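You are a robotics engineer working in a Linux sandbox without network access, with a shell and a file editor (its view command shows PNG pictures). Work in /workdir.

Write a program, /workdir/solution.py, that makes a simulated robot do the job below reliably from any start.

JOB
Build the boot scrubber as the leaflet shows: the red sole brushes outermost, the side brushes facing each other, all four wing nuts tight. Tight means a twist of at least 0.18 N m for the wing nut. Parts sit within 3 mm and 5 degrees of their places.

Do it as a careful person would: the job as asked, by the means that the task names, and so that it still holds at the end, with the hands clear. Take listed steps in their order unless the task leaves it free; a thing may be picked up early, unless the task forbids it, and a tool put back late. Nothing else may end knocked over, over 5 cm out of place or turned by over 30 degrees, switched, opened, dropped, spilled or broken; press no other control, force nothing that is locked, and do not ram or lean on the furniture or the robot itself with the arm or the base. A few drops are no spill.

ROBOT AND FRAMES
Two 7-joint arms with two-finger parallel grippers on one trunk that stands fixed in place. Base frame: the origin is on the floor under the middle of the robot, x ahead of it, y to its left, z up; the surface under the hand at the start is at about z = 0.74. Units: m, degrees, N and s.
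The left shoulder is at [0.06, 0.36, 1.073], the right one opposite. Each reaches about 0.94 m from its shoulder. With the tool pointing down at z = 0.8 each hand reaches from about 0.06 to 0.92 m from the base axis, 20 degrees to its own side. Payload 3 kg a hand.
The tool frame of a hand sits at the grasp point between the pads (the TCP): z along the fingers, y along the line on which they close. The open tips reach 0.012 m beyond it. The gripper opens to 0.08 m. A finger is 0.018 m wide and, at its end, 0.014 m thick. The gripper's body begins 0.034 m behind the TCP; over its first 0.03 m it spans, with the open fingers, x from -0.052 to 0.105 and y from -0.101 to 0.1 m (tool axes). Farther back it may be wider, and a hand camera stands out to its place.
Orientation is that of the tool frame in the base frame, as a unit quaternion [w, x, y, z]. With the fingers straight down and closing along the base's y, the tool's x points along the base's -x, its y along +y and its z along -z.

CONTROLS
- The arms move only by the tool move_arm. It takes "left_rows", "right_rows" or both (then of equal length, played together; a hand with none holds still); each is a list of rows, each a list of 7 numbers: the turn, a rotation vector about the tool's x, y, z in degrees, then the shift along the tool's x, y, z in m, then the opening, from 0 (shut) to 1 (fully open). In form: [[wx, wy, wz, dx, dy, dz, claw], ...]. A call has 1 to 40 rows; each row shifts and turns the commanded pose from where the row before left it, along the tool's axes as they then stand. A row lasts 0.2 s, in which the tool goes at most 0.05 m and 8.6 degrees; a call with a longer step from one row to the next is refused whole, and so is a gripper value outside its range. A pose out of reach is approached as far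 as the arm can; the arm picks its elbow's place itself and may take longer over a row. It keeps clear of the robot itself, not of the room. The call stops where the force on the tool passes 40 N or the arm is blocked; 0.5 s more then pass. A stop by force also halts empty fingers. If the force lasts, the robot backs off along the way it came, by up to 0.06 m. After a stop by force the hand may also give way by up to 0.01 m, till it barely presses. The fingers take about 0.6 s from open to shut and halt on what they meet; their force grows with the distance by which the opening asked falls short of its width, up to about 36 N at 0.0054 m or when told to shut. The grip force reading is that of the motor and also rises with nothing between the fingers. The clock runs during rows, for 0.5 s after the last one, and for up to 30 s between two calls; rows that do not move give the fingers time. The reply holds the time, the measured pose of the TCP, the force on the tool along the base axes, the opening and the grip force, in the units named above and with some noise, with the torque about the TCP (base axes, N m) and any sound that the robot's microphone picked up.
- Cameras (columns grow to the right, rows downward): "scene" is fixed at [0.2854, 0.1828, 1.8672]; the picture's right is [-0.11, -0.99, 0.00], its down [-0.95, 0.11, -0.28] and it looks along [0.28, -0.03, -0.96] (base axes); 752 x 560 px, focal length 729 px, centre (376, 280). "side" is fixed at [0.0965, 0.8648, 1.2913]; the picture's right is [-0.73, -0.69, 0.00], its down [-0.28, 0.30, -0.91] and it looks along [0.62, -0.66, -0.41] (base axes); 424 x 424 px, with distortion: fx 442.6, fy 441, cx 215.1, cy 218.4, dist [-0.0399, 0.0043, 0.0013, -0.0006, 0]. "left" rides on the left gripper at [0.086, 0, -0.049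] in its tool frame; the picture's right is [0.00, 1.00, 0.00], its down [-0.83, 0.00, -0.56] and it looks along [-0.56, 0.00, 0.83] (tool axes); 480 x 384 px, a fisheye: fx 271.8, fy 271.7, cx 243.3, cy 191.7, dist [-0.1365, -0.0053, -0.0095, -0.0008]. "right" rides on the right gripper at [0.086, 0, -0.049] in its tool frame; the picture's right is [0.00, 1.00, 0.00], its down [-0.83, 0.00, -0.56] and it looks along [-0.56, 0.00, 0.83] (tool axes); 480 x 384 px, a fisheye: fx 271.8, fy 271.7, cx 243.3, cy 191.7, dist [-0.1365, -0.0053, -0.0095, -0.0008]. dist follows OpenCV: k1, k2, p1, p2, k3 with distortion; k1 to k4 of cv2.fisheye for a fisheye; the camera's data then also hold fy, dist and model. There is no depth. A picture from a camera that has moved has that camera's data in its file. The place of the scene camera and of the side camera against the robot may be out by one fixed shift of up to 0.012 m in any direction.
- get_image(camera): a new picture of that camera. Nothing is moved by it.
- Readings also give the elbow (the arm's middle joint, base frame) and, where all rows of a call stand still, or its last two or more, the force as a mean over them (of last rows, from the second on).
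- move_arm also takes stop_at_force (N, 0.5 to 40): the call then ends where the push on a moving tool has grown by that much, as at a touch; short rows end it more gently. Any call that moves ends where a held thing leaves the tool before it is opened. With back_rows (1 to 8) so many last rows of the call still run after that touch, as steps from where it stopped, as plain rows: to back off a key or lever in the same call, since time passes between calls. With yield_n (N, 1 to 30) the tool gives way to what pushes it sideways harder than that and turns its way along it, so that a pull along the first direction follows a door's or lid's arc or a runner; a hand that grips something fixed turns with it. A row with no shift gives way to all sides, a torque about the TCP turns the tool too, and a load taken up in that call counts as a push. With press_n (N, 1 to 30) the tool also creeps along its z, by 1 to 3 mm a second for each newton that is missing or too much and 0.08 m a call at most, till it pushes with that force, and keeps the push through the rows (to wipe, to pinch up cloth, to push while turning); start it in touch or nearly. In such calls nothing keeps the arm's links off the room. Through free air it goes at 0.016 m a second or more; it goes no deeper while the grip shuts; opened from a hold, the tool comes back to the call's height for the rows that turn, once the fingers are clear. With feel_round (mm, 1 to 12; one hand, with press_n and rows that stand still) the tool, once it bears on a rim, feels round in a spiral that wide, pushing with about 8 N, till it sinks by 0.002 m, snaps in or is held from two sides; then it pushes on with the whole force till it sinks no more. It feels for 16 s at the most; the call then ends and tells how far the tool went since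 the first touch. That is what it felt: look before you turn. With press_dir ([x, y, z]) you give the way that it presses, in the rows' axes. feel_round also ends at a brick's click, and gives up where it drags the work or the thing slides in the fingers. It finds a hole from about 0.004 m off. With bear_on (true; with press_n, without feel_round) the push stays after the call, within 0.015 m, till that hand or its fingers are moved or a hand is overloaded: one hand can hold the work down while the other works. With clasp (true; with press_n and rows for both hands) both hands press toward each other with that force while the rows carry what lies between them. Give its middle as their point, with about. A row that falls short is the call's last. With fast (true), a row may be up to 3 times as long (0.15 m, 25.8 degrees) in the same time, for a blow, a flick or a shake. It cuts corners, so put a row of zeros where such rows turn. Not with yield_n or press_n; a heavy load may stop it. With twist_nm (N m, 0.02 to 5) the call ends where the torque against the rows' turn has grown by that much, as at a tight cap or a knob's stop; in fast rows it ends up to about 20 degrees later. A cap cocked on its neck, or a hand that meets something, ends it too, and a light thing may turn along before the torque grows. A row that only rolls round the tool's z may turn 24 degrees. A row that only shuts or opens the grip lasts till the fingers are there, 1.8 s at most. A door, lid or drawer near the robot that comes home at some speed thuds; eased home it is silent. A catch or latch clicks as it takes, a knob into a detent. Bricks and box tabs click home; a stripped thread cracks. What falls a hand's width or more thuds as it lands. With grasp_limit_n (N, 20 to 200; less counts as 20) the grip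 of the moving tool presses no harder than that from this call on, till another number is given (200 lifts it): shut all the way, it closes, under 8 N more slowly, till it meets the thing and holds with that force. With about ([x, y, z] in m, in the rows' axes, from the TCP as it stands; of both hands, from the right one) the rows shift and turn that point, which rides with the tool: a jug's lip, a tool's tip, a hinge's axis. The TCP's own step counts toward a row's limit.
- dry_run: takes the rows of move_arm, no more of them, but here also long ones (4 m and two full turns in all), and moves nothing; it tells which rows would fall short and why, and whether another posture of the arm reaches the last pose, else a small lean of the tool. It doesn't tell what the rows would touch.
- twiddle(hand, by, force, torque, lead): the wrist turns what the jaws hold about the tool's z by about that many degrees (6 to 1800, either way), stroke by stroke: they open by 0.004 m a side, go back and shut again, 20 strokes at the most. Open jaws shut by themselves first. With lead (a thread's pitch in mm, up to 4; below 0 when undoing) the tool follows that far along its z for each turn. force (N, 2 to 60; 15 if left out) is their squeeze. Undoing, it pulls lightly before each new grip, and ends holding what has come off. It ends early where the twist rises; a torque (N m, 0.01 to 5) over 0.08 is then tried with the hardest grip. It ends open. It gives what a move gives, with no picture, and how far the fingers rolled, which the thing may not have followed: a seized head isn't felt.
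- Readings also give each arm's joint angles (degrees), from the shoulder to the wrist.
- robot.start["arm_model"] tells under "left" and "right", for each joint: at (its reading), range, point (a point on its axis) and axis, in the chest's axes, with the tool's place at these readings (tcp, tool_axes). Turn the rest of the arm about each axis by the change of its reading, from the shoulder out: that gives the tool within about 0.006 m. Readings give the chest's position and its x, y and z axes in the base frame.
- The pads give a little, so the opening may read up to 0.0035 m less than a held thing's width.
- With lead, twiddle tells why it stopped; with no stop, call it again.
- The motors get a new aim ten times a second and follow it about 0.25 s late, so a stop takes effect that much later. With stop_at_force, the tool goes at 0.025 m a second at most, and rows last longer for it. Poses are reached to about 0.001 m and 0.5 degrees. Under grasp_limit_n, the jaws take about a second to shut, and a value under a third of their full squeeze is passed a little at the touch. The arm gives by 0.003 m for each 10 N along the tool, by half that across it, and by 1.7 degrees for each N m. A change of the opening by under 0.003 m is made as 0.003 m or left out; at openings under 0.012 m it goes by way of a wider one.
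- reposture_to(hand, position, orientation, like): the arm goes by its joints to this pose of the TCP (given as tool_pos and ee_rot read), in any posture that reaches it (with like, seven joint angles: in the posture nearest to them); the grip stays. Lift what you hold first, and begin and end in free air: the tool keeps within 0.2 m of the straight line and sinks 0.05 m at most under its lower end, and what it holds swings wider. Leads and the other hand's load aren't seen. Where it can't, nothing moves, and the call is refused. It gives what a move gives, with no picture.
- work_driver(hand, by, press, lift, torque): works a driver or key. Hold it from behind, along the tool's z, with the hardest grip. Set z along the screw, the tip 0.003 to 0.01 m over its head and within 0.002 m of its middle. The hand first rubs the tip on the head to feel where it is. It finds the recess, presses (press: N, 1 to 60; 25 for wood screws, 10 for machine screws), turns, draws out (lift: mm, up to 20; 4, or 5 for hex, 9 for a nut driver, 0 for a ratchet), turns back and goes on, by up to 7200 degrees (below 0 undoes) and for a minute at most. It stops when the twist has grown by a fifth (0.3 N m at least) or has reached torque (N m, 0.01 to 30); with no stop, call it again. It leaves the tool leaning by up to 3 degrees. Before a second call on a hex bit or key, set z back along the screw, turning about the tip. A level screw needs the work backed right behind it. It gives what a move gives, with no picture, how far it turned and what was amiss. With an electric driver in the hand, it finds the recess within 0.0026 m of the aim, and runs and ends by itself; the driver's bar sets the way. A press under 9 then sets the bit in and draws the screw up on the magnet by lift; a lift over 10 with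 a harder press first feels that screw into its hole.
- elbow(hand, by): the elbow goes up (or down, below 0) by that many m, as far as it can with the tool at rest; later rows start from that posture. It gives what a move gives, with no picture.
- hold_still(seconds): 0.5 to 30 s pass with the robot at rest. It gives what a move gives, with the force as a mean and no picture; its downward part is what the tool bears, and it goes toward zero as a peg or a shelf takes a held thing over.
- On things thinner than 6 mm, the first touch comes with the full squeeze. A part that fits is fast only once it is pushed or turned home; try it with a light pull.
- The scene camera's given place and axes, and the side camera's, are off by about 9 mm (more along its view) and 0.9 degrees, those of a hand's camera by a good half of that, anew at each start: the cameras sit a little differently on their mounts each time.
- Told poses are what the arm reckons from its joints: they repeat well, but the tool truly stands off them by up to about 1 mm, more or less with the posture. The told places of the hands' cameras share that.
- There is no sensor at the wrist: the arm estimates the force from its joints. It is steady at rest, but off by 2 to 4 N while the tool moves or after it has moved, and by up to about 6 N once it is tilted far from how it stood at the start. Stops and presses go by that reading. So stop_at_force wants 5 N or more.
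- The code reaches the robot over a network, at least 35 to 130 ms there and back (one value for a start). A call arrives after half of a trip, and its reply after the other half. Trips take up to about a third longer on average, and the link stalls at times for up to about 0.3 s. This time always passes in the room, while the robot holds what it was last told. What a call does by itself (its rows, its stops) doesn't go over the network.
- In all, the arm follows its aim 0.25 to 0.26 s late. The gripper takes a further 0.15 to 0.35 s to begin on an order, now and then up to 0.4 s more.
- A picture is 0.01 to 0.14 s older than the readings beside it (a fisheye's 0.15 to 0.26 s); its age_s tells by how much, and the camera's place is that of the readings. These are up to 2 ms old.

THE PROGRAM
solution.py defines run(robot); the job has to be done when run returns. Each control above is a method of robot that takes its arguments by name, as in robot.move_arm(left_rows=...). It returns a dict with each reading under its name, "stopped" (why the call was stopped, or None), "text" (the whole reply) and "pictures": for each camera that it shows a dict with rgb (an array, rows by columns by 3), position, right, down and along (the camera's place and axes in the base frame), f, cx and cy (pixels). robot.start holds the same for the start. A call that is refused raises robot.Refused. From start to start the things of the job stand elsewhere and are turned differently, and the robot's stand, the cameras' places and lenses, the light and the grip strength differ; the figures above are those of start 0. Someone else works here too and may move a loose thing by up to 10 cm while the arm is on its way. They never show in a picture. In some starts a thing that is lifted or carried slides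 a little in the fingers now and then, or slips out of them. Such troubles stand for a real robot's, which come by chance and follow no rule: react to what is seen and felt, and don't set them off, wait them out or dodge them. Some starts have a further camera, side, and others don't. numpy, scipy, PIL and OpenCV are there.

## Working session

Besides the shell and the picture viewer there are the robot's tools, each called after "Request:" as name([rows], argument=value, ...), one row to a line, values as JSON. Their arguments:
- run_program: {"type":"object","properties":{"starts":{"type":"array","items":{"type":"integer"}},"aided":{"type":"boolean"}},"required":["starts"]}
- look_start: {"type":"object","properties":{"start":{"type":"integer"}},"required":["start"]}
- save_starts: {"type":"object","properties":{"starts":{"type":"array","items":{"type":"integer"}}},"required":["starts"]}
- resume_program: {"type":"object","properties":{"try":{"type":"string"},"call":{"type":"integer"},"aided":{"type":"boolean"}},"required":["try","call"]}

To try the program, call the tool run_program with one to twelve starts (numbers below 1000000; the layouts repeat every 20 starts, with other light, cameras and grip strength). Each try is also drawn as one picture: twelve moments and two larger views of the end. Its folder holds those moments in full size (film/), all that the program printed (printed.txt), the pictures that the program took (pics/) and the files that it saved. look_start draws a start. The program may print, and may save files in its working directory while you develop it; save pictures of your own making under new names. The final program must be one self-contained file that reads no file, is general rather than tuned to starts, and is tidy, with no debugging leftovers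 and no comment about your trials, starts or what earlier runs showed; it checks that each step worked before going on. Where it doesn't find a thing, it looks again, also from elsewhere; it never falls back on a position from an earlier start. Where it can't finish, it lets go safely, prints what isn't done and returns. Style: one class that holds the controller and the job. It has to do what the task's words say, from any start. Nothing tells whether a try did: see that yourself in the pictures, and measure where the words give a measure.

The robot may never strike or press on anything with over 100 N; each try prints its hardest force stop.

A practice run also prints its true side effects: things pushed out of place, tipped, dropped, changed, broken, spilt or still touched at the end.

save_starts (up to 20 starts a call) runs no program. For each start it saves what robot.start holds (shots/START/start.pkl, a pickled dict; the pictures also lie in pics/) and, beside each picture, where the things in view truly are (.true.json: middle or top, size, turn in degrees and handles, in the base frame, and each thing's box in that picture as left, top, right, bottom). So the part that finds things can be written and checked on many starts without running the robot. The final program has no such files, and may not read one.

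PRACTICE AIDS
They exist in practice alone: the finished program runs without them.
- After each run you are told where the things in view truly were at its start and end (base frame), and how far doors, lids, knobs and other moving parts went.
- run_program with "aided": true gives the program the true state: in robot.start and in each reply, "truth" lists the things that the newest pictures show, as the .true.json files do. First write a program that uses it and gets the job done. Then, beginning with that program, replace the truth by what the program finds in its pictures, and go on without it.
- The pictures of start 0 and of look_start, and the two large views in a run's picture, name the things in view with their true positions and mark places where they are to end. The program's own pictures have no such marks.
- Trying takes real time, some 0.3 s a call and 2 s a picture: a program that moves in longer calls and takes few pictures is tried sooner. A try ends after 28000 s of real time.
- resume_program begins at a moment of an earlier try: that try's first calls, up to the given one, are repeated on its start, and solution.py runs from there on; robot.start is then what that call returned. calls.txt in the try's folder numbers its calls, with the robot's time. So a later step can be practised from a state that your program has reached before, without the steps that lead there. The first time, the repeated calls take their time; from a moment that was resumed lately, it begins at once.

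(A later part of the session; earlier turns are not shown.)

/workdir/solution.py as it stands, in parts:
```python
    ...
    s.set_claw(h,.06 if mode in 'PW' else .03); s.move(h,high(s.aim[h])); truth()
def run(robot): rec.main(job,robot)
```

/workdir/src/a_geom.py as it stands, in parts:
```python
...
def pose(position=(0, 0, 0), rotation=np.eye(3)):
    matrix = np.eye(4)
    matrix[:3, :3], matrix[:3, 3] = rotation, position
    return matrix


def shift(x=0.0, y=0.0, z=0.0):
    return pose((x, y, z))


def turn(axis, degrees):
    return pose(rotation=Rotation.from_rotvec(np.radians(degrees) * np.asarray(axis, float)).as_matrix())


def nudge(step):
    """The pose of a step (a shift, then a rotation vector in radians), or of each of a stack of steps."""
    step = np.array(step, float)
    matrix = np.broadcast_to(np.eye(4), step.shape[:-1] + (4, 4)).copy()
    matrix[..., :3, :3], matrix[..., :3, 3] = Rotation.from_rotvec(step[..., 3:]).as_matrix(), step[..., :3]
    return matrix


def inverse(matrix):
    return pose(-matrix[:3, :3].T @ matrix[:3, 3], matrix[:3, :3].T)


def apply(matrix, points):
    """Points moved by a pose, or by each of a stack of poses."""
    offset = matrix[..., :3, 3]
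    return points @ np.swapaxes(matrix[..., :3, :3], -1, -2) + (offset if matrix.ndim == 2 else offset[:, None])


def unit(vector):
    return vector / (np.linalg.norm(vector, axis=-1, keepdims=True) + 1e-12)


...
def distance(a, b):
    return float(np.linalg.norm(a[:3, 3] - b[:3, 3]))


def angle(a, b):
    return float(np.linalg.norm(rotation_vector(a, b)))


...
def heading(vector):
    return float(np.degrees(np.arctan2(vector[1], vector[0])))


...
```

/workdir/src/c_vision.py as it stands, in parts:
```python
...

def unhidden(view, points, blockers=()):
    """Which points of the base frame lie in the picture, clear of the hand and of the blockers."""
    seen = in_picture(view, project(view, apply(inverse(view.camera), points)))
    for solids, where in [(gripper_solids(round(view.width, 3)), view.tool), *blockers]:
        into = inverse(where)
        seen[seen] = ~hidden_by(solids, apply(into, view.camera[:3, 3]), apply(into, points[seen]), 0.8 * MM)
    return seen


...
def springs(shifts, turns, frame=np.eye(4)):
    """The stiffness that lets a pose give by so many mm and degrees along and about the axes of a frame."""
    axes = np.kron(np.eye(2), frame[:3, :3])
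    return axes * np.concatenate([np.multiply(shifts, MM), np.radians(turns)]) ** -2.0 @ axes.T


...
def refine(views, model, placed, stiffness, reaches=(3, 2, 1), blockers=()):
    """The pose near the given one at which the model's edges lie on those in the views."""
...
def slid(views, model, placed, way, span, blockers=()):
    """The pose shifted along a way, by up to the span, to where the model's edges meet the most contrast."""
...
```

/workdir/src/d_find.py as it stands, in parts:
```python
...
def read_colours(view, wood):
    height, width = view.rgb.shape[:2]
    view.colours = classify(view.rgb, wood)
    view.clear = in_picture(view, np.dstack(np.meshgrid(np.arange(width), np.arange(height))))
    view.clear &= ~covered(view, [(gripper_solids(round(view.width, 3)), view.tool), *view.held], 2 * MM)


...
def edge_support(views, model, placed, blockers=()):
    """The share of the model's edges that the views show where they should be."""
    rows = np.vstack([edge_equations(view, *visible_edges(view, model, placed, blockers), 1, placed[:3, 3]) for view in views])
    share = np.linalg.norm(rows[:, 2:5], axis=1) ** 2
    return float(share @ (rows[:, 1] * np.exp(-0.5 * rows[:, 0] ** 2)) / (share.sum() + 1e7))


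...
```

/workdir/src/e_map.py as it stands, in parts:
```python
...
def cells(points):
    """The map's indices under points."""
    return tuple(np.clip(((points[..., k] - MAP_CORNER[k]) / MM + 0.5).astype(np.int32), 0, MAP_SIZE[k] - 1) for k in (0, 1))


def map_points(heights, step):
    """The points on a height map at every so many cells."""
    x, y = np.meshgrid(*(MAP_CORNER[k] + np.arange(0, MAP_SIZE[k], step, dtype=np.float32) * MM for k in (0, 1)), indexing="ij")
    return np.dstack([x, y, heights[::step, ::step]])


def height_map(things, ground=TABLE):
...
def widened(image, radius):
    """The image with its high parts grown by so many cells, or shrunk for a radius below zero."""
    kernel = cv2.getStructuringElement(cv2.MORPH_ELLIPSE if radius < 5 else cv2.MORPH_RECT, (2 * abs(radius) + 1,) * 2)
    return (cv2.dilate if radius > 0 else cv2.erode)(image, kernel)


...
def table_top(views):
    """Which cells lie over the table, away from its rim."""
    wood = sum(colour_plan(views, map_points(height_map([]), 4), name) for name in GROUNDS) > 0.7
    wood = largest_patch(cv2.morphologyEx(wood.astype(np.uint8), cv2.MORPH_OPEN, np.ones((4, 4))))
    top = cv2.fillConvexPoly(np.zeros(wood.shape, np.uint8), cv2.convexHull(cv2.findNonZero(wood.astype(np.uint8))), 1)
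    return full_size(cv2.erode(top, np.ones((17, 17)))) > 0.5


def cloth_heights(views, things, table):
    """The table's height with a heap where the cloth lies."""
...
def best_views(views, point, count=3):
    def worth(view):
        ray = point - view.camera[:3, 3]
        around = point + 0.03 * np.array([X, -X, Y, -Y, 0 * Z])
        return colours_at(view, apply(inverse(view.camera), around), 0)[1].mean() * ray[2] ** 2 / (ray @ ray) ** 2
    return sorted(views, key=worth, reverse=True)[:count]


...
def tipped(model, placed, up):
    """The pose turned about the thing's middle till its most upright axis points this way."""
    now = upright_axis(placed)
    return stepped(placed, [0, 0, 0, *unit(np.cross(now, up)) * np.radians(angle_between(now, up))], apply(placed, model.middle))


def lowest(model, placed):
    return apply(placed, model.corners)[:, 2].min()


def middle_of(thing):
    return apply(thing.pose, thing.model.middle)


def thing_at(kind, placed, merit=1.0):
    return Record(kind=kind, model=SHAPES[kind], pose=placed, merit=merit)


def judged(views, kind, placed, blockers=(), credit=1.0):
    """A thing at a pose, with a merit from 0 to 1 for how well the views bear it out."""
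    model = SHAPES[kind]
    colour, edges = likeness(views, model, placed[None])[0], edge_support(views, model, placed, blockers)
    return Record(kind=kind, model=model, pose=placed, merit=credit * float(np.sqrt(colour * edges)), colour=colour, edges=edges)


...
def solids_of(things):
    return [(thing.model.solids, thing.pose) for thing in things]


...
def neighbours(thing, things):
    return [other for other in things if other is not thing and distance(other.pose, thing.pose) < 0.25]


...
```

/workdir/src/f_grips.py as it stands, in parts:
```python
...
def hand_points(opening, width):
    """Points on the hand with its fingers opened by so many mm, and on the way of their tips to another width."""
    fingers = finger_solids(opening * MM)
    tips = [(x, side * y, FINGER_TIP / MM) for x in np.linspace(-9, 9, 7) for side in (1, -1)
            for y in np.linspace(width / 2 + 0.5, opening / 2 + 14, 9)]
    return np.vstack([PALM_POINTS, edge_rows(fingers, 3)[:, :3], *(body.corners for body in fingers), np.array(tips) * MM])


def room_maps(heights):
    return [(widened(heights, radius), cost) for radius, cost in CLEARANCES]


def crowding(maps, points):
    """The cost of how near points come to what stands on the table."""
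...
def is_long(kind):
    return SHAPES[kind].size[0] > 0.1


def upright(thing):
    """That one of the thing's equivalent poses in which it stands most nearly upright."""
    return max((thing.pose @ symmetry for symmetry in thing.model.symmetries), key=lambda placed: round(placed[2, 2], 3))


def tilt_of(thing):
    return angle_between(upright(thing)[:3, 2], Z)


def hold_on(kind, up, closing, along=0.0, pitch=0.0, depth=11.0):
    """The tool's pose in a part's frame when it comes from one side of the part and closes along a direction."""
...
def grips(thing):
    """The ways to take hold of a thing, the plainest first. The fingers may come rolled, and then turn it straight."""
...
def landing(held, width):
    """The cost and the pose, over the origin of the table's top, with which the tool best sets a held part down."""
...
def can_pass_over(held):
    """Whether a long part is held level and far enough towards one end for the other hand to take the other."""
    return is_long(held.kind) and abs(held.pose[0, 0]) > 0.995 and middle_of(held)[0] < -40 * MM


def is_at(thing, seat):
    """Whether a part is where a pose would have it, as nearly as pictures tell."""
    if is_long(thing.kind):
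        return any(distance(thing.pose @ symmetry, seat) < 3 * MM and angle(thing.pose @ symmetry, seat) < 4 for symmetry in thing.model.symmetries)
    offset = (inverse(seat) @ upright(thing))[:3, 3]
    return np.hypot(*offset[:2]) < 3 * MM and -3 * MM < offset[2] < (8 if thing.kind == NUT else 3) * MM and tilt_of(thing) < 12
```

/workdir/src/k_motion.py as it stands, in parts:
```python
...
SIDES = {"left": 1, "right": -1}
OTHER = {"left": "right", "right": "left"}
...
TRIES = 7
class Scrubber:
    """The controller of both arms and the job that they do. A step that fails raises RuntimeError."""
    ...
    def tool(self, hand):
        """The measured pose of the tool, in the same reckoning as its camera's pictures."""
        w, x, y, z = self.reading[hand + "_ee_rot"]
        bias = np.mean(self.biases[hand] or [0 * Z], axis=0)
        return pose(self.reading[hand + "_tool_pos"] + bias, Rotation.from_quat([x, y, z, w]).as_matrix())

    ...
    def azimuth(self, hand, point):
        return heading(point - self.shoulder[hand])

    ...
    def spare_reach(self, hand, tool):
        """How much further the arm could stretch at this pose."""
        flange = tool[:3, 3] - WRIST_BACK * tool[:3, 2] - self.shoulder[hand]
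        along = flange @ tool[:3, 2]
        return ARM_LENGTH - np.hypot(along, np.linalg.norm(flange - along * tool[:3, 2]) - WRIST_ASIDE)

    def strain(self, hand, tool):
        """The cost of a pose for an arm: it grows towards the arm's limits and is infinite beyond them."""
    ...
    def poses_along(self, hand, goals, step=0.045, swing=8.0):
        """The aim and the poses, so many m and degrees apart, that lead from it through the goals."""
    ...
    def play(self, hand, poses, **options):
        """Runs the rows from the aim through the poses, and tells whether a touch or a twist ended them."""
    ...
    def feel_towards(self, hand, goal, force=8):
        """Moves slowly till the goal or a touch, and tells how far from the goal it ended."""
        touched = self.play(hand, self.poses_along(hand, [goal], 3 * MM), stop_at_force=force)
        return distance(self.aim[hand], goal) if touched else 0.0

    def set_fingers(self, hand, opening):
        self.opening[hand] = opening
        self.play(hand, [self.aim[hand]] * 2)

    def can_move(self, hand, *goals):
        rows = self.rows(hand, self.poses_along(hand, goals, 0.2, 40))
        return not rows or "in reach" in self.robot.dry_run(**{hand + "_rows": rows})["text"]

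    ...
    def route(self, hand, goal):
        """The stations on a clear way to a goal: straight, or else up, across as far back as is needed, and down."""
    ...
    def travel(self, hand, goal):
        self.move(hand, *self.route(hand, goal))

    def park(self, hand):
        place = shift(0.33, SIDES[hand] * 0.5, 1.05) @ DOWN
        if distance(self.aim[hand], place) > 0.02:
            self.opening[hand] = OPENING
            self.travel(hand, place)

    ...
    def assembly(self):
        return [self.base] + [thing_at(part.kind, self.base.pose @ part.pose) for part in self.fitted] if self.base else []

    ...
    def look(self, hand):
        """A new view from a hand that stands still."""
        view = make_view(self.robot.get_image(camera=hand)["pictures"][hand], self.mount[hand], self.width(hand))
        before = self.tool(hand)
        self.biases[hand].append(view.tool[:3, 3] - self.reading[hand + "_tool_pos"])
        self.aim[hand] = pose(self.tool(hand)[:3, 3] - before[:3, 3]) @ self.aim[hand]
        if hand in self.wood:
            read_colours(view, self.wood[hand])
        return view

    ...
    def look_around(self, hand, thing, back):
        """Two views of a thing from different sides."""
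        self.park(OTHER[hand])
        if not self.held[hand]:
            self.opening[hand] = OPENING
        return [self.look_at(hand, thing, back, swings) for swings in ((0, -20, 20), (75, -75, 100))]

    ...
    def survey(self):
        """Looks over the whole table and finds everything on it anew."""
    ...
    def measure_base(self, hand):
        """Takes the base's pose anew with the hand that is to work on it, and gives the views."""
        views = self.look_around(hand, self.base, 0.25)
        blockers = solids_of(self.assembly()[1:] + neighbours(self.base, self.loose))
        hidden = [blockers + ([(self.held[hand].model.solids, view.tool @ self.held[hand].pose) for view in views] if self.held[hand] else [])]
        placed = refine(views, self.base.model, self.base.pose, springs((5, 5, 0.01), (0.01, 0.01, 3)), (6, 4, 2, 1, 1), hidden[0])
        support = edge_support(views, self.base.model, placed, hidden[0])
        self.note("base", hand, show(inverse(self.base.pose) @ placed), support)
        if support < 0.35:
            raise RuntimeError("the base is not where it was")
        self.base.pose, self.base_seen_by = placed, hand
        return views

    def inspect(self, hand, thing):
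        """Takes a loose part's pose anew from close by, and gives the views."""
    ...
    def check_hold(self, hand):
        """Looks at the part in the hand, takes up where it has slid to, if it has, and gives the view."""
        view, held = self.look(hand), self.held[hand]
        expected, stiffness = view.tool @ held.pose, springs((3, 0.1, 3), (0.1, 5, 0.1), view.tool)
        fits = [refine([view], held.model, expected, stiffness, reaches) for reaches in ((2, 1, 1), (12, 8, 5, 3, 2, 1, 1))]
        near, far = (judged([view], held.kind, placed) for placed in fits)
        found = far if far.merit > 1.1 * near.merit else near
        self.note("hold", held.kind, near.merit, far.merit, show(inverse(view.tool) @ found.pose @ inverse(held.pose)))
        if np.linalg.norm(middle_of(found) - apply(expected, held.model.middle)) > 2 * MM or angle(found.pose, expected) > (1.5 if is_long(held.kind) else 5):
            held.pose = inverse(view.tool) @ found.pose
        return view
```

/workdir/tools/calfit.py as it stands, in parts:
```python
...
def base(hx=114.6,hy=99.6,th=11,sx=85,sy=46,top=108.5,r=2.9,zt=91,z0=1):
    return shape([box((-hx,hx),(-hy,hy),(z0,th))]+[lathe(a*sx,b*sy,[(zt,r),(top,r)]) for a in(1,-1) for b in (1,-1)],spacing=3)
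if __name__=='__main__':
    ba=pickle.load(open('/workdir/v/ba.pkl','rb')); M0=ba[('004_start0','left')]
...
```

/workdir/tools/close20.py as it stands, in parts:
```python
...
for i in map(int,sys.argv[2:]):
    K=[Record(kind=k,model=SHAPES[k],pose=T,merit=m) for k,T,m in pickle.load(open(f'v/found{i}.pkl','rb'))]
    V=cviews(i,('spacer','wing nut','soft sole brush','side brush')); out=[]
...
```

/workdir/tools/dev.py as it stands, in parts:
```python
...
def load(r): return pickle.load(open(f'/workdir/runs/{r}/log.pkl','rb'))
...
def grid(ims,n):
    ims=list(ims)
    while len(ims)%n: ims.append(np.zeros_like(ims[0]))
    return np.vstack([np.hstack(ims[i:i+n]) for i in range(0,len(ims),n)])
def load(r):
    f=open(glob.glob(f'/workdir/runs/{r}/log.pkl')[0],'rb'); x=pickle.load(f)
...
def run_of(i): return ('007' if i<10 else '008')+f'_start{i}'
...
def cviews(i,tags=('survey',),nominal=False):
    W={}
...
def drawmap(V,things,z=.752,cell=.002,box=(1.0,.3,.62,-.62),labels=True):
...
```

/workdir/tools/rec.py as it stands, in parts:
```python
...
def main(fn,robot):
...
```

```bash
cd /workdir; python - <<'E'
p='src/c_vision.py'; s=open(p).read()
s=s.replace("view.tool), *blockers]:","view.tool), *view.held, *blockers]:")
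s=s.replace("clear of the hand and of the blockers","clear of the hand, of what it holds and of the blockers")
open(p,'w').write(s)
p='src/d_find.py'; s=open(p).read()
s=s.replace("view.tool), *view.held], 2 * MM)","view.tool)], 2 * MM)")
open(p,'w').write(s)
p='src/k_motion.py'; s=open(p).read()
s=s.replace('''"in reach" in self.robot''','''"fall short" not in self.robot''')
s=s.replace('''        if hand in self.wood:
''','''        if self.held[hand]:
            view.held = [(self.held[hand].model.solids, view.tool @ self.held[hand].pose)]
        if hand in self.wood:
''')
s=s.replace('''        hidden = [blockers + ([(self.held[hand].model.solids, view.tool @ self.held[hand].pose) for view in views] if self.held[hand] else [])]
''','').replace("hidden[0]","blockers")
s=s.replace('''        fits = [refine([view], held.model''','''        views = [Record(**{**vars(view), "held": []})]
        fits = [refine(views, held.model''').replace("judged([view], held.kind, placed)","judged(views, held.kind, placed)")
open(p,'w').write(s)
E
cat > src/m_job.py <<'E'

    # ------------------------------------------------------------ planning

    def cost_at(self, hand, tool, maps, width, slacks=SLACKS):
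        """The cost of having the hand here around something so many mm wide, and the best opening for it."""
        cost = self.strain(hand, tool)
        if cost == np.inf:
            return cost, None
        cost += 15 * sum(distance(tool, failed) < 8 * MM and angle(tool, failed) < 15 for failed in self.failed_grips)
        options = []
        for slack, price in slacks:
            opening = min(width + slack, 80)
            options.append((cost + price + crowding(maps, apply(tool, hand_points(opening, width))), opening * MM))
            if options[-1][0] == cost + price:
                break
        return min(options)

    def plan_fitting(self, hand, grip, place, maps):
        """The best way to bring a part in this grip to its place: its seat, how far above that to let go, and the opening."""
        held, best = grip.held, Record(cost=np.inf)
        if held.pose[2, 2] > (-0.99 if held.kind == NUT else -0.9) or held.kind == NUT and grip.width > 15:
            return best
        if is_long(held.kind):
            spins = [symmetry for symmetry in held.model.symmetries if symmetry[2, 2] > 0]
        elif held.kind == NUT:
            spins = [turn(Z, self.stroke_start(hand, place) - heading((self.base.pose @ place @ inverse(held.pose) @ inverse(DOWN))[:3, 0]))]
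        else:
            spins = [turn(Z, degrees) for degrees in range(0, 360, 30)]
        falls = {YELLOW: (0, 3), RED: (0, 3), NUT: (4,)}.get(held.kind, (0, 5, 10, 15, 20, 25, 30, 40))
        for spin in spins:
            tool = self.base.pose @ place @ spin @ inverse(held.pose)
            for fall in falls:
                if 0.1 * fall + self.strain(hand, tool) >= best.cost:
                    break
                cost, opening = self.cost_at(hand, shift(z=fall * MM) @ tool, maps, grip.width, ((10, 0), (6, 0.5), (4, 1)))
                if cost + 0.1 * fall < best.cost:
                    best = Record(cost=cost + 0.1 * fall, seat=place @ spin, fall=fall * MM, opening=opening, tool=tool)
        return best

    def plan_ending(self, hand, grip, thing, place, maps):
        """The cost of what follows a grip, and the fitting if the part can go straight to its place."""
        fitting = self.plan_fitting(hand, grip, place, maps) if place is not None else Record(cost=np.inf)
        aside = 25 + landing(grip.held, grip.width)[0]
        if tilt_of(thing) > 45 and can_pass_over(grip.held):
            aside = 30
        return (fitting.cost, fitting) if fitting.cost < aside else (aside, None)

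    def plan(self, thing, place, hands=HANDS):
        """The cheapest way to pick a thing up for its place, or with no place just to set it aside."""
        maps, endings = room_maps(self.heights([thing])), {}
        best, cheapest_ending = Record(cost=np.inf, thing=thing), 0 if tilt_of(thing) < 45 and place is not None else 25
        for grip in grips(thing):
            if grip.cost + cheapest_ending + 2 >= best.cost:
                break
            for hand in hands:
                key = hand, grip.width, (grip.held.pose[:3, 2:].round(4) + 0.0).tobytes()
                if key not in endings and self.spare_reach(hand, grip.tool) > 0:
                    endings[key] = self.plan_ending(hand, grip, thing, place, maps)
                cost, fitting = endings.get(key, (np.inf, None))
                if grip.cost + cost < best.cost:
                    price, opening = self.cost_at(hand, grip.tool, maps, grip.width)
                    if grip.cost + cost + price < best.cost:
                        best = Record(cost=grip.cost + cost + price, thing=thing, hand=hand, grip=grip, opening=opening, fitting=fitting)
        if best.cost < np.inf and best.fitting:
            best.fitting.seat = inverse(self.base.pose) @ best.fitting.tool @ best.grip.held.pose
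        return best

    def doubts(self, thing):
        return sum(np.linalg.norm(middle_of(thing) - point) < 12 * MM for point in self.false_finds)

    def choose(self, kind, place):
        """The plan for the next pick: of whatever lies on the base, or else of the handiest part of this kind."""
        strays = [thing for thing in self.loose if not self.doubts(thing)
                  and (np.abs(apply(inverse(self.base.pose), middle_of(thing))[:2]) < self.base.model.size[:2] / 2).all()]
        for things in (strays, [thing for thing in self.loose if thing.kind == kind]):
            plans = [self.plan(thing, place if thing.kind == kind else None) for thing in things]
            plans = [plan for plan in plans if plan.cost < np.inf]
            if plans:
                return min(plans, key=lambda plan: plan.cost + 100 * self.doubts(plan.thing))
        raise RuntimeError(f"no {kind} is to be seen where a hand can take it")

    # ------------------------------------------------------------ handling parts

    def close_on(self, hand, held, width):
        self.set_fingers(hand, 0)
        if abs(self.width(hand) - (width - 1) * MM) > 3 * MM:
            self.set_fingers(hand, min(OPENING, self.width(hand) + 0.01))
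            raise RuntimeError(f"the {hand} hand did not close on the {held.kind} as it should")
        self.held[hand] = held

    def release(self, hand, opening):
        self.held[hand] = None
        self.set_fingers(hand, opening)

    def rise(self, hand, height):
        """Goes straight up out of a tight place."""
        if self.feel_towards(hand, shift(z=height) @ self.aim[hand], 20):
            raise RuntimeError(f"the {hand} hand is caught")

    def pick(self, plan, views):
        hand, thing, tool = plan.hand, plan.thing, plan.grip.tool
        above = apply(thing.pose, thing.model.corners)[:, 2].max() + 0.025 - tool[2, 3]
        self.failed_grips.append(tool)
        if not self.can_move(hand, *self.route(hand, shift(z=above) @ tool), tool):
            raise RuntimeError(f"the {hand} arm cannot take the {thing.kind} that way")
        self.opening[hand] = plan.opening
        self.travel(hand, shift(z=above) @ tool)
        last, blockers = self.look(hand), solids_of(neighbours(thing, self.things()))
        placed = refine([*views, last], thing.model, thing.pose, springs((2, 2, 0.05), (0.05, 0.05, 2)), (2, 1), blockers)
        merit = judged([last], thing.kind, placed, blockers).merit
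        self.note("last look", merit, show(placed @ inverse(thing.pose) @ pose(thing.pose[:3, 3]) - pose(thing.pose[:3, 3]) + np.eye(4)))
        if merit < 0.25:
            raise RuntimeError(f"the {thing.kind} has moved")
        tool = placed @ inverse(thing.pose) @ tool
        if self.feel_towards(hand, tool) > 2 * MM:
            raise RuntimeError(f"something is in the way of the fingers at the {thing.kind}")
        off = (inverse(self.tool(hand)) @ tool)[:3, 3] * [1, 0, 1]
        self.close_on(hand, thing_at(thing.kind, pose(off) @ plan.grip.held.pose), plan.grip.width)
        self.loose = [other for other in self.loose if other is not thing]
        self.rise(hand, 0.02)
        self.failed_grips.pop()

    def lay_down(self, hand):
        """Sets the held part on a free spot of the table, as upright as the grip allows."""
        held, width, heights = self.held[hand], round(self.width(hand) / MM), self.heights()
        maps, landed = room_maps(heights), landing(held, width)[1]
        room = cv2.distanceTransform(((heights < TABLE + MM) & self.table).astype(np.uint8), cv2.DIST_L2, 3)[::20, ::20].ravel() * MM
        spots = map_points(heights, 20).reshape(-1, 3)
        costs = 10 * np.linalg.norm(spots[:, :2] - [0.44, SIDES[hand] * 0.25], axis=1) + 300 * np.maximum(0, held.model.size.max() / 2 + 0.06 - room)
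        tools = [(costs[k], pose(spots[k]) @ turn(Z, yaw) @ landed) for k in np.argsort(costs)[:30] for yaw in range(0, 360, 30)]
        tools = [(cost + self.cost_at(hand, tool, maps, width, [(20, 0)])[0], tool) for cost, tool in tools]
        for cost, tool in sorted(tools, key=lambda option: option[0])[:20]:
            if cost < np.inf and self.can_move(hand, *self.route(hand, shift(z=0.015) @ tool), tool):
                break
        else:
            raise RuntimeError(f"there is no room to set the {held.kind} down")
        self.travel(hand, shift(z=0.015) @ tool)
        self.feel_towards(hand, tool, 6)
        placed = tipped(held.model, self.tool(hand) @ held.pose, Z)
        self.release(hand, min(OPENING, (width + 20) * MM))
        self.loose.append(thing_at(held.kind, shift(z=TABLE - lowest(held.model, placed)) @ placed))
        self.rise(hand, 0.02)

    def pass_over(self, giver):
        """Hands a long part to the other hand, which takes it from a quarter turn nearer its top."""
        taker, held = OTHER[giver], self.held[giver]
        along, up, closing = held.pose[:3, :3].round()
        up = up * np.sign(up[2] + 0.1 * up[1])
        sides = [unit(Z + SIDES[hand] * Y) for hand in (taker, giver)]
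        attitude = np.column_stack([*sides, np.cross(*sides)]) @ np.array([up, -closing, np.cross(closing, up)])
        placed = pose((0.48, 0, 0.98), attitude) @ pose(-held.model.middle)
        holds = [hold_on(held.kind, up, side * closing, 0.104 + middle_of(held)[0], depth=8) for side in (1, -1)]
        hold = min(holds, key=lambda hold: hold[:3, 0] @ along)
        width = round(held.model.size @ np.abs(closing) / MM)
        self.travel(giver, placed @ inverse(held.pose))
        self.check_hold(giver)
        placed = self.tool(giver) @ held.pose
        self.opening[taker] = min(OPENING, (width + 24) * MM)
        self.move(taker, placed @ hold @ shift(z=-0.2), placed @ hold @ shift(z=-0.06))
        placed = refine([self.look(taker)], held.model, placed, springs((2, 2, 0.2), (0.1, 0.1, 0.1), self.aim[taker]), (6, 4, 2, 1))
        try:
            if self.feel_towards(taker, placed @ hold) > 2 * MM:
                raise RuntimeError(f"the {taker} hand cannot reach around the {held.kind}")
            self.close_on(taker, thing_at(held.kind, inverse(hold)), width)
            self.release(giver, min(OPENING, self.width(giver) + 0.025))
        finally:
            free = giver if self.held[taker] else taker
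            self.move(free, self.aim[free] @ shift(z=-0.2))
        self.park(giver)
        self.check_hold(taker)

    def insert(self, hand, fitting):
        """Lowers the held part into its slot or over its studs, feeling for the way in where it stands on the rim."""
        held = self.held[hand]
        rim = (RIB_TOP if held.kind in (YELLOW, RED) else STUD_TOP) - fitting.seat[2, 3]

        def tool(height):
            return shift(z=height) @ self.base.pose @ fitting.seat @ inverse(held.pose)

        def height():
            return self.tool(hand)[2, 3] - tool(0)[2, 3]

        for spiral in (3, 5, 5):
            self.travel(hand, tool(rim + 0.025))
            view = self.check_hold(hand)
            seen = refine([view], self.base.model, self.base.pose, springs((2, 2, 0.01), (0.01, 0.01, 1)), blockers=solids_of(self.assembly()[1:]))
            support = edge_support([view], self.base.model, seen, solids_of(self.assembly()[1:]))
            self.note("hover", support, show(inverse(view.tool) @ seen @ fitting.seat @ inverse(inverse(view.tool) @ self.base.pose @ fitting.seat)))
            if support > 0.25 and distance(seen @ fitting.seat, self.base.pose @ fitting.seat) < 2.5 * MM:
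                self.move(hand, tool(rim + 4 * MM), step=0.01)
                self.feel_towards(hand, tool(fitting.fall), 7)
                self.note("lowered", height() / MM, "rim", rim / MM, "fall", fitting.fall / MM)
                if height() > rim - 4 * MM:
                    before = self.tool(hand)
                    self.play(hand, [self.aim[hand]] * 4, press_n=9, feel_round=spiral)
                    self.note("felt", height() / MM, show(inverse(before) @ self.tool(hand)))
                if height() < rim - 4 * MM:
                    break
                self.rise(hand, 0.02)
            self.measure_base(hand)
        else:
            raise RuntimeError(f"the {held.kind} does not go in")
        if height() > fitting.fall + 2 * MM and held.kind != NUT:
            self.feel_towards(hand, shift(z=fitting.fall - height()) @ self.aim[hand], 12)
        self.note("let go at", height() / MM)
        self.release(hand, fitting.opening)
        self.rise(hand, 0.025)

    def accept(self, thing, place):
        """Counts a part as fitted if it sits at the place."""
        if is_at(thing, self.base.pose @ place):
            local = inverse(self.base.pose) @ upright(thing)
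            seat = pose([*place[:2, 3], local[2, 3]]) @ turn(Z, heading(local[:3, 0])) if thing.kind == NUT else place
            self.fitted.append(Record(kind=thing.kind, place=place, pose=seat, tight=False))
            self.loose = [other for other in self.loose if other is not thing]
        return is_at(thing, self.base.pose @ place)

    def sight_at(self, views, kind, seat):
        """The part as the views show it at or above a seat."""
        model, blockers = SHAPES[kind], solids_of(self.assembly())
        stiffness = springs((2, 2, 4), (1, 1, 15) if not is_long(kind) else (2, 2, 2))
        starts = (seat, slid(views, model, shift(z=0.01) @ seat, Z, 0.014, blockers))
        fits = [judged(views, kind, refine(views, model, start, stiffness, (3, 2, 1, 1), blockers), blockers, credit) for start, credit in zip(starts, (1, 0.9))]
        self.note("sight", kind, *[(round(f.merit, 2), show(inverse(seat) @ f.pose)) for f in fits])
        return max(fits, key=merit_of)

    # ------------------------------------------------------------ the steps

    def install(self, kind, place):
        """Fits a part of this kind, by way of the table where it has to be turned over or gripped anew."""
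        for _ in range(5):
            if any(self.accept(thing, place) for thing in self.loose if thing.kind == kind and thing.merit > 0.45):
                return
            plan = self.choose(kind, place)
            hand, thing = plan.hand, plan.thing
            if plan.fitting and self.base_seen_by != hand:
                self.measure_base(hand)
            views = self.inspect(hand, thing)
            if thing.kind == kind and self.accept(thing, place):
                return
            plan = self.plan(thing, place if thing.kind == kind and self.base_seen_by == hand else None, [hand]) if plan.fitting else self.plan(thing, None, [hand])
            if plan.cost == np.inf:
                continue
            self.note("plan", hand, plan.cost, plan.grip.cost, show(plan.grip.held.pose), plan.opening, plan.fitting and (plan.fitting.cost, plan.fitting.fall, plan.fitting.opening))
            self.pick(plan, views)
            if plan.fitting:
                self.insert(hand, plan.fitting)
                seat = shift(z=(kind == NUT) * 5 * MM) @ plan.fitting.seat
                found = self.sight_at(self.measure_base(hand), kind, self.base.pose @ seat)
                if found.merit < 0.3 or not self.accept(found, place):
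                    raise RuntimeError(f"the {kind} does not sit at its place")
                return
            if tilt_of(thing) > 45 and can_pass_over(self.held[hand]):
                self.pass_over(hand)
                hand = OTHER[hand]
            self.lay_down(hand)
        raise RuntimeError(f"no grip brings a {kind} to its place")

    def stroke_start(self, hand, place):
        """The tool's yaw over a stud from which the wrist can make half a turn with room to spare."""
        return self.azimuth(hand, (self.base.pose @ place)[:3, 3]) + WRIST_MIDDLE[hand] + 90

    def tighten(self, nut):
        """Runs a wing nut down in half turns, then lets the wrist draw it tight."""
        def tool(yaw, height):
            return pose((self.base.pose @ nut.place)[:3, 3] + (height + 15 * MM) * Z) @ turn(Z, yaw) @ DOWN

        hand = min(HANDS, key=lambda hand: self.strain(hand, tool(self.stroke_start(hand, nut.place), 0)) + 3 * (hand != self.base_seen_by))
        if self.base_seen_by != hand:
            self.measure_base(hand)
        start, height = self.stroke_start(hand, nut.place), nut.pose[2, 3] - nut.place[2, 3]
        yaw = start + 30 - (start + 30 - heading((self.base.pose @ nut.pose)[:3, 0])) % 180
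        self.opening[hand] = 0.046
        self.travel(hand, tool(yaw, height + 0.025))
        if self.feel_towards(hand, tool(yaw, height)) > 2 * MM:
            raise RuntimeError("something is in the way of the fingers at the wing nut")
        while height > 1.2 * MM:
            self.close_on(hand, None, 14)
            height -= 0.5 * MM
            met = self.play(hand, self.poses_along(hand, [tool(start - 180, height)], swing=22.5), twist_nm=0.5)
            self.set_fingers(hand, 0.046)
            if met:
                break
            yaw = start
            self.opening[hand] = 0.046
            self.play(hand, self.poses_along(hand, [tool(yaw, height)], swing=22.5))
            self.move(hand, tool(yaw, height))
        for _ in range(4):
            self.reading = self.robot.twiddle(hand=hand, by=720, lead=1, torque=0.3)
            self.aim[hand] = self.tool(hand)
            self.note("twiddle", self.reading["stopped"], self.reading["text"][-400:], (self.aim[hand][2, 3] - tool(0, 0)[2, 3]) / MM)
            if self.reading["fingers rolled"] < 700:
                break
        self.set_fingers(hand, 0.046)
        self.rise(hand, 0.025)
        yaw = heading(self.aim[hand][:3, 0])
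        found = self.sight_at(self.measure_base(hand), NUT, pose((self.base.pose @ nut.place)[:3, 3]) @ turn(Z, yaw))
        nut.pose = nut.place @ turn(Z, heading((inverse(self.base.pose) @ found.pose)[:3, 0]))
        nut.tight = True

    def place_for_base(self):
        """The nearest shift of the base after which both arms reach its studs and the leaflet is out of their way."""
        rim = apply(self.base.pose, self.base.model.points[self.base.model.points[:, 2] < 2 * MM])
        in_way = widened((self.heights([self.base]) > TABLE + 2 * MM).astype(np.uint8), 4) | ~self.table
        tall = widened(height_map(self.scenery), 60)
        options = []
        for dx, dy in product(np.arange(0, -0.26, -0.01), np.arange(-0.12, 0.125, 0.01)):
            tools = [shift(dx, dy) @ self.base.pose @ place @ DOWN for place in PLACES[NUT]]
            short = max(0, 0.025 - min(self.spare_reach(hand, tool) for hand in HANDS for tool in tools))
            swept = rim + np.linspace(0.05, 1, 20)[:, None, None] * [dx, dy, 0]
            met = (in_way[cells(swept)] > in_way[cells(rim)]).mean()
            near = (tall[cells(swept[-1])] > TABLE + 0.02).any()
            options.append((np.hypot(dx, dy) + abs(dy) + 20 * short + 50 * met + 0.2 * near, dx, dy))
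        return shift(*min(options)[1:])

    def fetch_base(self):
        """Slides the base into the reach of both arms, with the fingers spread between its ribs."""
        move = self.place_for_base()
        self.note("fetch", show(move))
        if np.linalg.norm(move[:3, 3]) < 0.015:
            return
        maps = room_maps(self.heights())
        tools = [self.base.pose @ shift(z=0.028) @ turn(Z, yaw) @ DOWN @ turn(Y, pitch) for yaw in (90, -90) for pitch in (0, 12, -12)]
        hand, tool = min(product(HANDS, tools), key=lambda option: self.cost_at(*option, maps, 56, [(4, 0)])[0] + self.strain(option[0], move @ option[1]))
        grip = inverse(self.base.pose) @ tool
        if self.base_seen_by != hand:
            self.measure_base(hand)
        tool = self.base.pose @ grip
        self.opening[hand] = 0.06
        self.travel(hand, shift(z=0.015) @ tool)
        if self.feel_towards(hand, tool) > 2 * MM:
            raise RuntimeError("something is in the way of the fingers at the base")
        self.set_fingers(hand, OPENING)
        self.play(hand, self.poses_along(hand, [move @ tool], 8 * MM))
        self.set_fingers(hand, 0.06)
        self.base.pose = self.tool(hand) @ inverse(grip)
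        self.base.pose = pose([*self.base.pose[:2, 3], TABLE]) @ turn(Z, heading(self.base.pose[:3, 0]))
        self.rise(hand, 0.02)
        self.measure_base(hand)

    def let_go(self):
        """Leaves both hands empty, setting down what they still hold."""
        for hand in HANDS:
            try:
                if self.held[hand] and self.width(hand) > 3 * MM:
                    self.lay_down(hand)
            except (RuntimeError, self.robot.Refused) as trouble:
                print(f"Could not set the part down: {trouble}.")
            if self.held[hand]:
                self.release(hand, min(OPENING, self.width(hand) + 0.01))

    def attempt(self, step, *arguments):
        """Does a step; after a failure it empties the hands, looks over the table and tries again."""
        for _ in range(TRIES):
            try:
                if not self.surveyed:
                    self.survey()
                return step(*arguments)
            except (RuntimeError, self.robot.Refused) as trouble:
                print(f"Trying again: {trouble}.")
                self.surveyed = False
                self.let_go()
        raise RuntimeError("a step kept failing")

    def build(self):
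        try:
            self.attempt(self.fetch_base)
            for kind, places in PLACES.items():
                for place in places:
                    self.attempt(self.install, kind, place)
                    if kind == NUT:
                        self.attempt(self.tighten, self.fitted[-1])
            print("The boot scrubber is built.")
        except RuntimeError as trouble:
            print(f"Stopped: {trouble}.")
        for hand in HANDS:
            self.park(hand)


def run(robot):
    Scrubber(robot).build()
E
cat > tools/mk.sh <<'E'
# builds the development solution.py: a frozen copy of src with the recorder
cd /workdir; cat src/[a-z]_*.py > /tmp/all.py
python - <<'P'
s=open('/tmp/all.py').read()
s=s[:s.index("def run(robot):")]+open('/workdir/tools/harness.py').read()
open('/workdir/solution.py','w').write(s)
P
python -c "import ast;ast.parse(open('/workdir/solution.py').read())" && wc -l solution.py
E
cat > tools/harness.py <<'E'
import sys, pickle, time; sys.path.insert(0,'/workdir/tools')
import rec
cv2.setNumThreads(1)
np.set_printoptions(precision=1,suppress=True,linewidth=200)
def show(T): return f"{T[:3,3]*1000}{Rotation.from_matrix(T[:3,:3]).as_rotvec(degrees=True)}"
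def _note(self,*a): print('%.0f c%d p%d'%(self.reading['clock'],self.robot.n,self.robot.np),*[round(float(x),3) if isinstance(x,(float,np.floating)) else x for x in a],flush=True)
Scrubber.note=_note
def _state(self):
    light=lambda t:t and dict(kind=t.kind,pose=t.pose,merit=t.merit)
    with open('states.pkl','ab') as f:
        pickle.dump(dict(call=self.robot.n,pics=self.robot.np,mount=self.mount,wood=self.wood,base=light(self.base),scenery=list(map(light,self.scenery)),loose=list(map(light,self.loose)),
            fitted=[vars(p) for p in self.fitted],held={h:light(t) for h,t in self.held.items()},seen=self.base_seen_by,shoulder=self.shoulder),f)
def _wrap(name):
    f=getattr(Scrubber,name)
    def g(self,*a,**k):
        self.robot.tag=name; _state(self); r=f(self,*a,**k)
        if name=='survey': self.note('survey',' '.join('%s%.0f'%(t.kind[:2],100*t.merit) for t in [self.base]+self.scenery+self.loose),'cpu',round(time.process_time()))
        if name=='install': self.note('======',a[0],len(self.fitted),'cpu',round(time.process_time()))
        return r
    setattr(Scrubber,name,g)
for n in ('survey','install','measure_base','inspect','pick','insert','lay_down','pass_over','tighten','fetch_base','check_hold'): _wrap(n)
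def run(robot): rec.main(lambda r:Scrubber(r).build(),robot)
E
bash tools/mk.sh
```

```text
1639 solution.py
```

```bash
cd /workdir; cat > tools/mock.py <<'E'
import sys; sys.path.insert(0,'/workdir/tools')
import dev
from dev import *
cv2.setNumThreads(1)
class Fake:
    Refused=ValueError
    def __init__(s,i):
        load(run_of(i)); s.start=dict(load.start); s.T={}; s.w={h:.08 for h in HANDS}; s.t=0; s.want=.02
        for h in HANDS:
            w,x,y,z=s.start[h+'_ee_rot']; s.T[h]=pose(s.start[h+'_tool_pos'],Rotation.from_quat([x,y,z,w]).as_matrix())
    def reply(s):
        r=dict(stopped=None,text='',clock=s.t)
        for h in HANDS:
            x,y,z,w=Rotation.from_matrix(s.T[h][:3,:3]).as_quat(); r[h+'_ee_rot']=[w,x,y,z]; r[h+'_tool_pos']=s.T[h][:3,3].copy(); r[h+'_width']=s.w[h]
        r['fingers rolled']=100
        return r
    def move_arm(s,**k):
        for h in HANDS:
            rows=k.get(h+'_rows',[])
            assert len(rows)<=40
            for r in rows:
                assert np.linalg.norm(r[3:6])<=.05 and (np.linalg.norm(r[:3])<=8.6 or abs(r[2])<=24 and np.hypot(*r[:2])<1e-3),r
                s.T[h]=s.T[h]@nudge([*r[3:6],*np.radians(r[:3])]); s.t+=.2
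                if r[6]>0: s.w[h]=r[6]*.08
                elif s.w[h]>s.want and len(rows)==1: s.w[h]=s.want
        s.t+=.6; return s.reply()
    def twiddle(s,**k): return s.reply()
    def dry_run(s,**k): return dict(text='ok')
class S(Scrubber):
    def note(s,*a):
        if a[0]=='plan': s.log.append('%s%s %.0f/%.0f%s'%(s.cur[:2] if s.cur!=SIDE else 'SI',a[1][0].upper(),a[2],a[3],'' if a[6] else '*'))
        if a[0]=='fetch': s.log.append(a[1][:16])
        if VERB: print(*a)
    def look(s,hand): s.robot.t+=1; return Record(tool=s.tool(hand))
    def survey(s):
        if s.base: raise SystemError('resurvey')
        K=[thing_at(k,T,m) for k,T,m in pickle.load(open(f'v/found{s.i}.pkl','rb'))]
        s.base=K[0]; s.scenery=[t for t in K[1:] if t.kind not in PLACES]; s.loose=[t for t in K if t.kind in PLACES]
        V=cviews(s.i); s.table=table_top(V); s.ground=cloth_heights(V,K,s.table); s.surveyed=True
    def measure_base(s,hand): s.base_seen_by=hand; return s.look_around(hand,s.base,.25)
    def inspect(s,hand,thing): s.cur=thing.kind; return s.look_around(hand,thing,.2 if is_long(thing.kind) else .16)
    def check_hold(s,hand): return s.look(hand)
    def close_on(s,hand,held,width): s.robot.want=(width-.5)*MM; super().close_on(hand,held,width)
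    def sight_at(s,views,kind,seat): return thing_at(kind,seat)
    def pass_over(s,g): s.log.append('PASS'); super().pass_over(g)
    def choose(s,kind,place):
        if not any(t.kind==kind for t in s.loose): s.loose.append(thing_at(kind,shift(.45,-.45,TABLE))); s.log.append('ADD')
        return super().choose(kind,place)
dev.refine=lambda v,m,p,*a,**k:p
dev.judged=lambda v,k,p,*a:thing_at(k,p)
dev.edge_support=lambda *a:1
VERB=sys.argv[1]=='v'
if __name__=='__main__':
  for i in map(int,sys.argv[2:]):
    r=Fake(i); s=S(r); s.i=i; s.log=[]; t0=time.process_time()
    try: s.build()
    except SystemError as e: print(e)
    print(i,'cpu %.0f sim %.0f'%(time.process_time()-t0,r.t),'|'.join(s.log),flush=True)
E
OMP_NUM_THREADS=1 timeout 500 python tools/mock.py q 0 2>&1 | tail -20
```

```text
Trying again: no spacer is to be seen where a hand can take it.
resurvey
0 cpu 29 sim 477 [-70.  -0.   0.]|yeL 1/0|yeL 44/10*|PASS|yeR 13/1|reL 7/1|reL 13/1|clR 5/1|clR 8/1|spL 3/0|spL 3/0|spL 3/0
```

```bash
cd /workdir; cat > tools/t7.py <<'E'
import sys; sys.argv=['','q']+sys.argv[1:]; sys.path.insert(0,'/workdir/tools')
from mock import *
i=int(sys.argv[2]); r=Fake(i); s=S(r); s.i=i; s.log=[]
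try: s.build()
except SystemError as e: print(e)
kind=[k for k in PLACES if sum(p.kind==k for p in s.fitted)<len(PLACES[k])][0]
for t in s.loose:
    if t.kind==kind:
        print(show(t.pose),tilt_of(t),lowest(t.model,t.pose)); H=s.heights([t]); maps=room_maps(H); print('under',np.unique(H[cells(apply(t.pose,t.model.corners))]*1000))
        for g in list(grips(t))[::2][:70]:
            P=apply(g.tool,hand_points(g.width+4,g.width)); d=P[:,2]-H[cells(P)]; k=d.argmin()
            if d.min()>0: print(g.cost,g.width,show(g.held.pose),[round(s.strain(h,g.tool),1) for h in HANDS],crowding(maps,P),round(landing(g.held,g.width)[0],1),(d.min()*1000).round(1),hand_points(g.width+4,g.width)[k]*1000)
E
OMP_NUM_THREADS=1 python tools/t7.py 0 | cut -c1-170 | head -40
```

```text
Trying again: no spacer is to be seen where a hand can take it.
resurvey
[815.38 195.98 748.8 ] rv [   5.2  -124.84 -124.84] 89.99996996932761 0.7399999805228851
under [740.]
```

```bash
cd /workdir; cat > tools/t8.py <<'E'
import sys; sys.path.insert(0,'/workdir/tools')
from dev import *
ims=[]
for i in range(20):
    K=[thing_at(k,T,m) for k,T,m in pickle.load(open(f'v/found{i}.pkl','rb'))]
    L=[t for t in K if t.kind==SPACER and tilt_of(t)>45]
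    if not L: continue
    V=cviews(i,('survey','spacer'))
    for t in L:
        c=middle_of(t); im=drawmap(best_views(V,c,1),K,.749,.0005,(c[0]+.05,c[0]-.0499,c[1]+.05,c[1]-.0499),False); im=np.clip(im*1.4,0,255).astype(np.uint8); cv2.putText(im,'%d z%.0f'%(i,c[2]*1000),(2,14),0,.5,(255,255,0)); ims.append(im)
cv2.imwrite('v/a.png',grid(ims,7))
E
OMP_NUM_THREADS=1 python tools/t8.py
```

```text
(no output)
```

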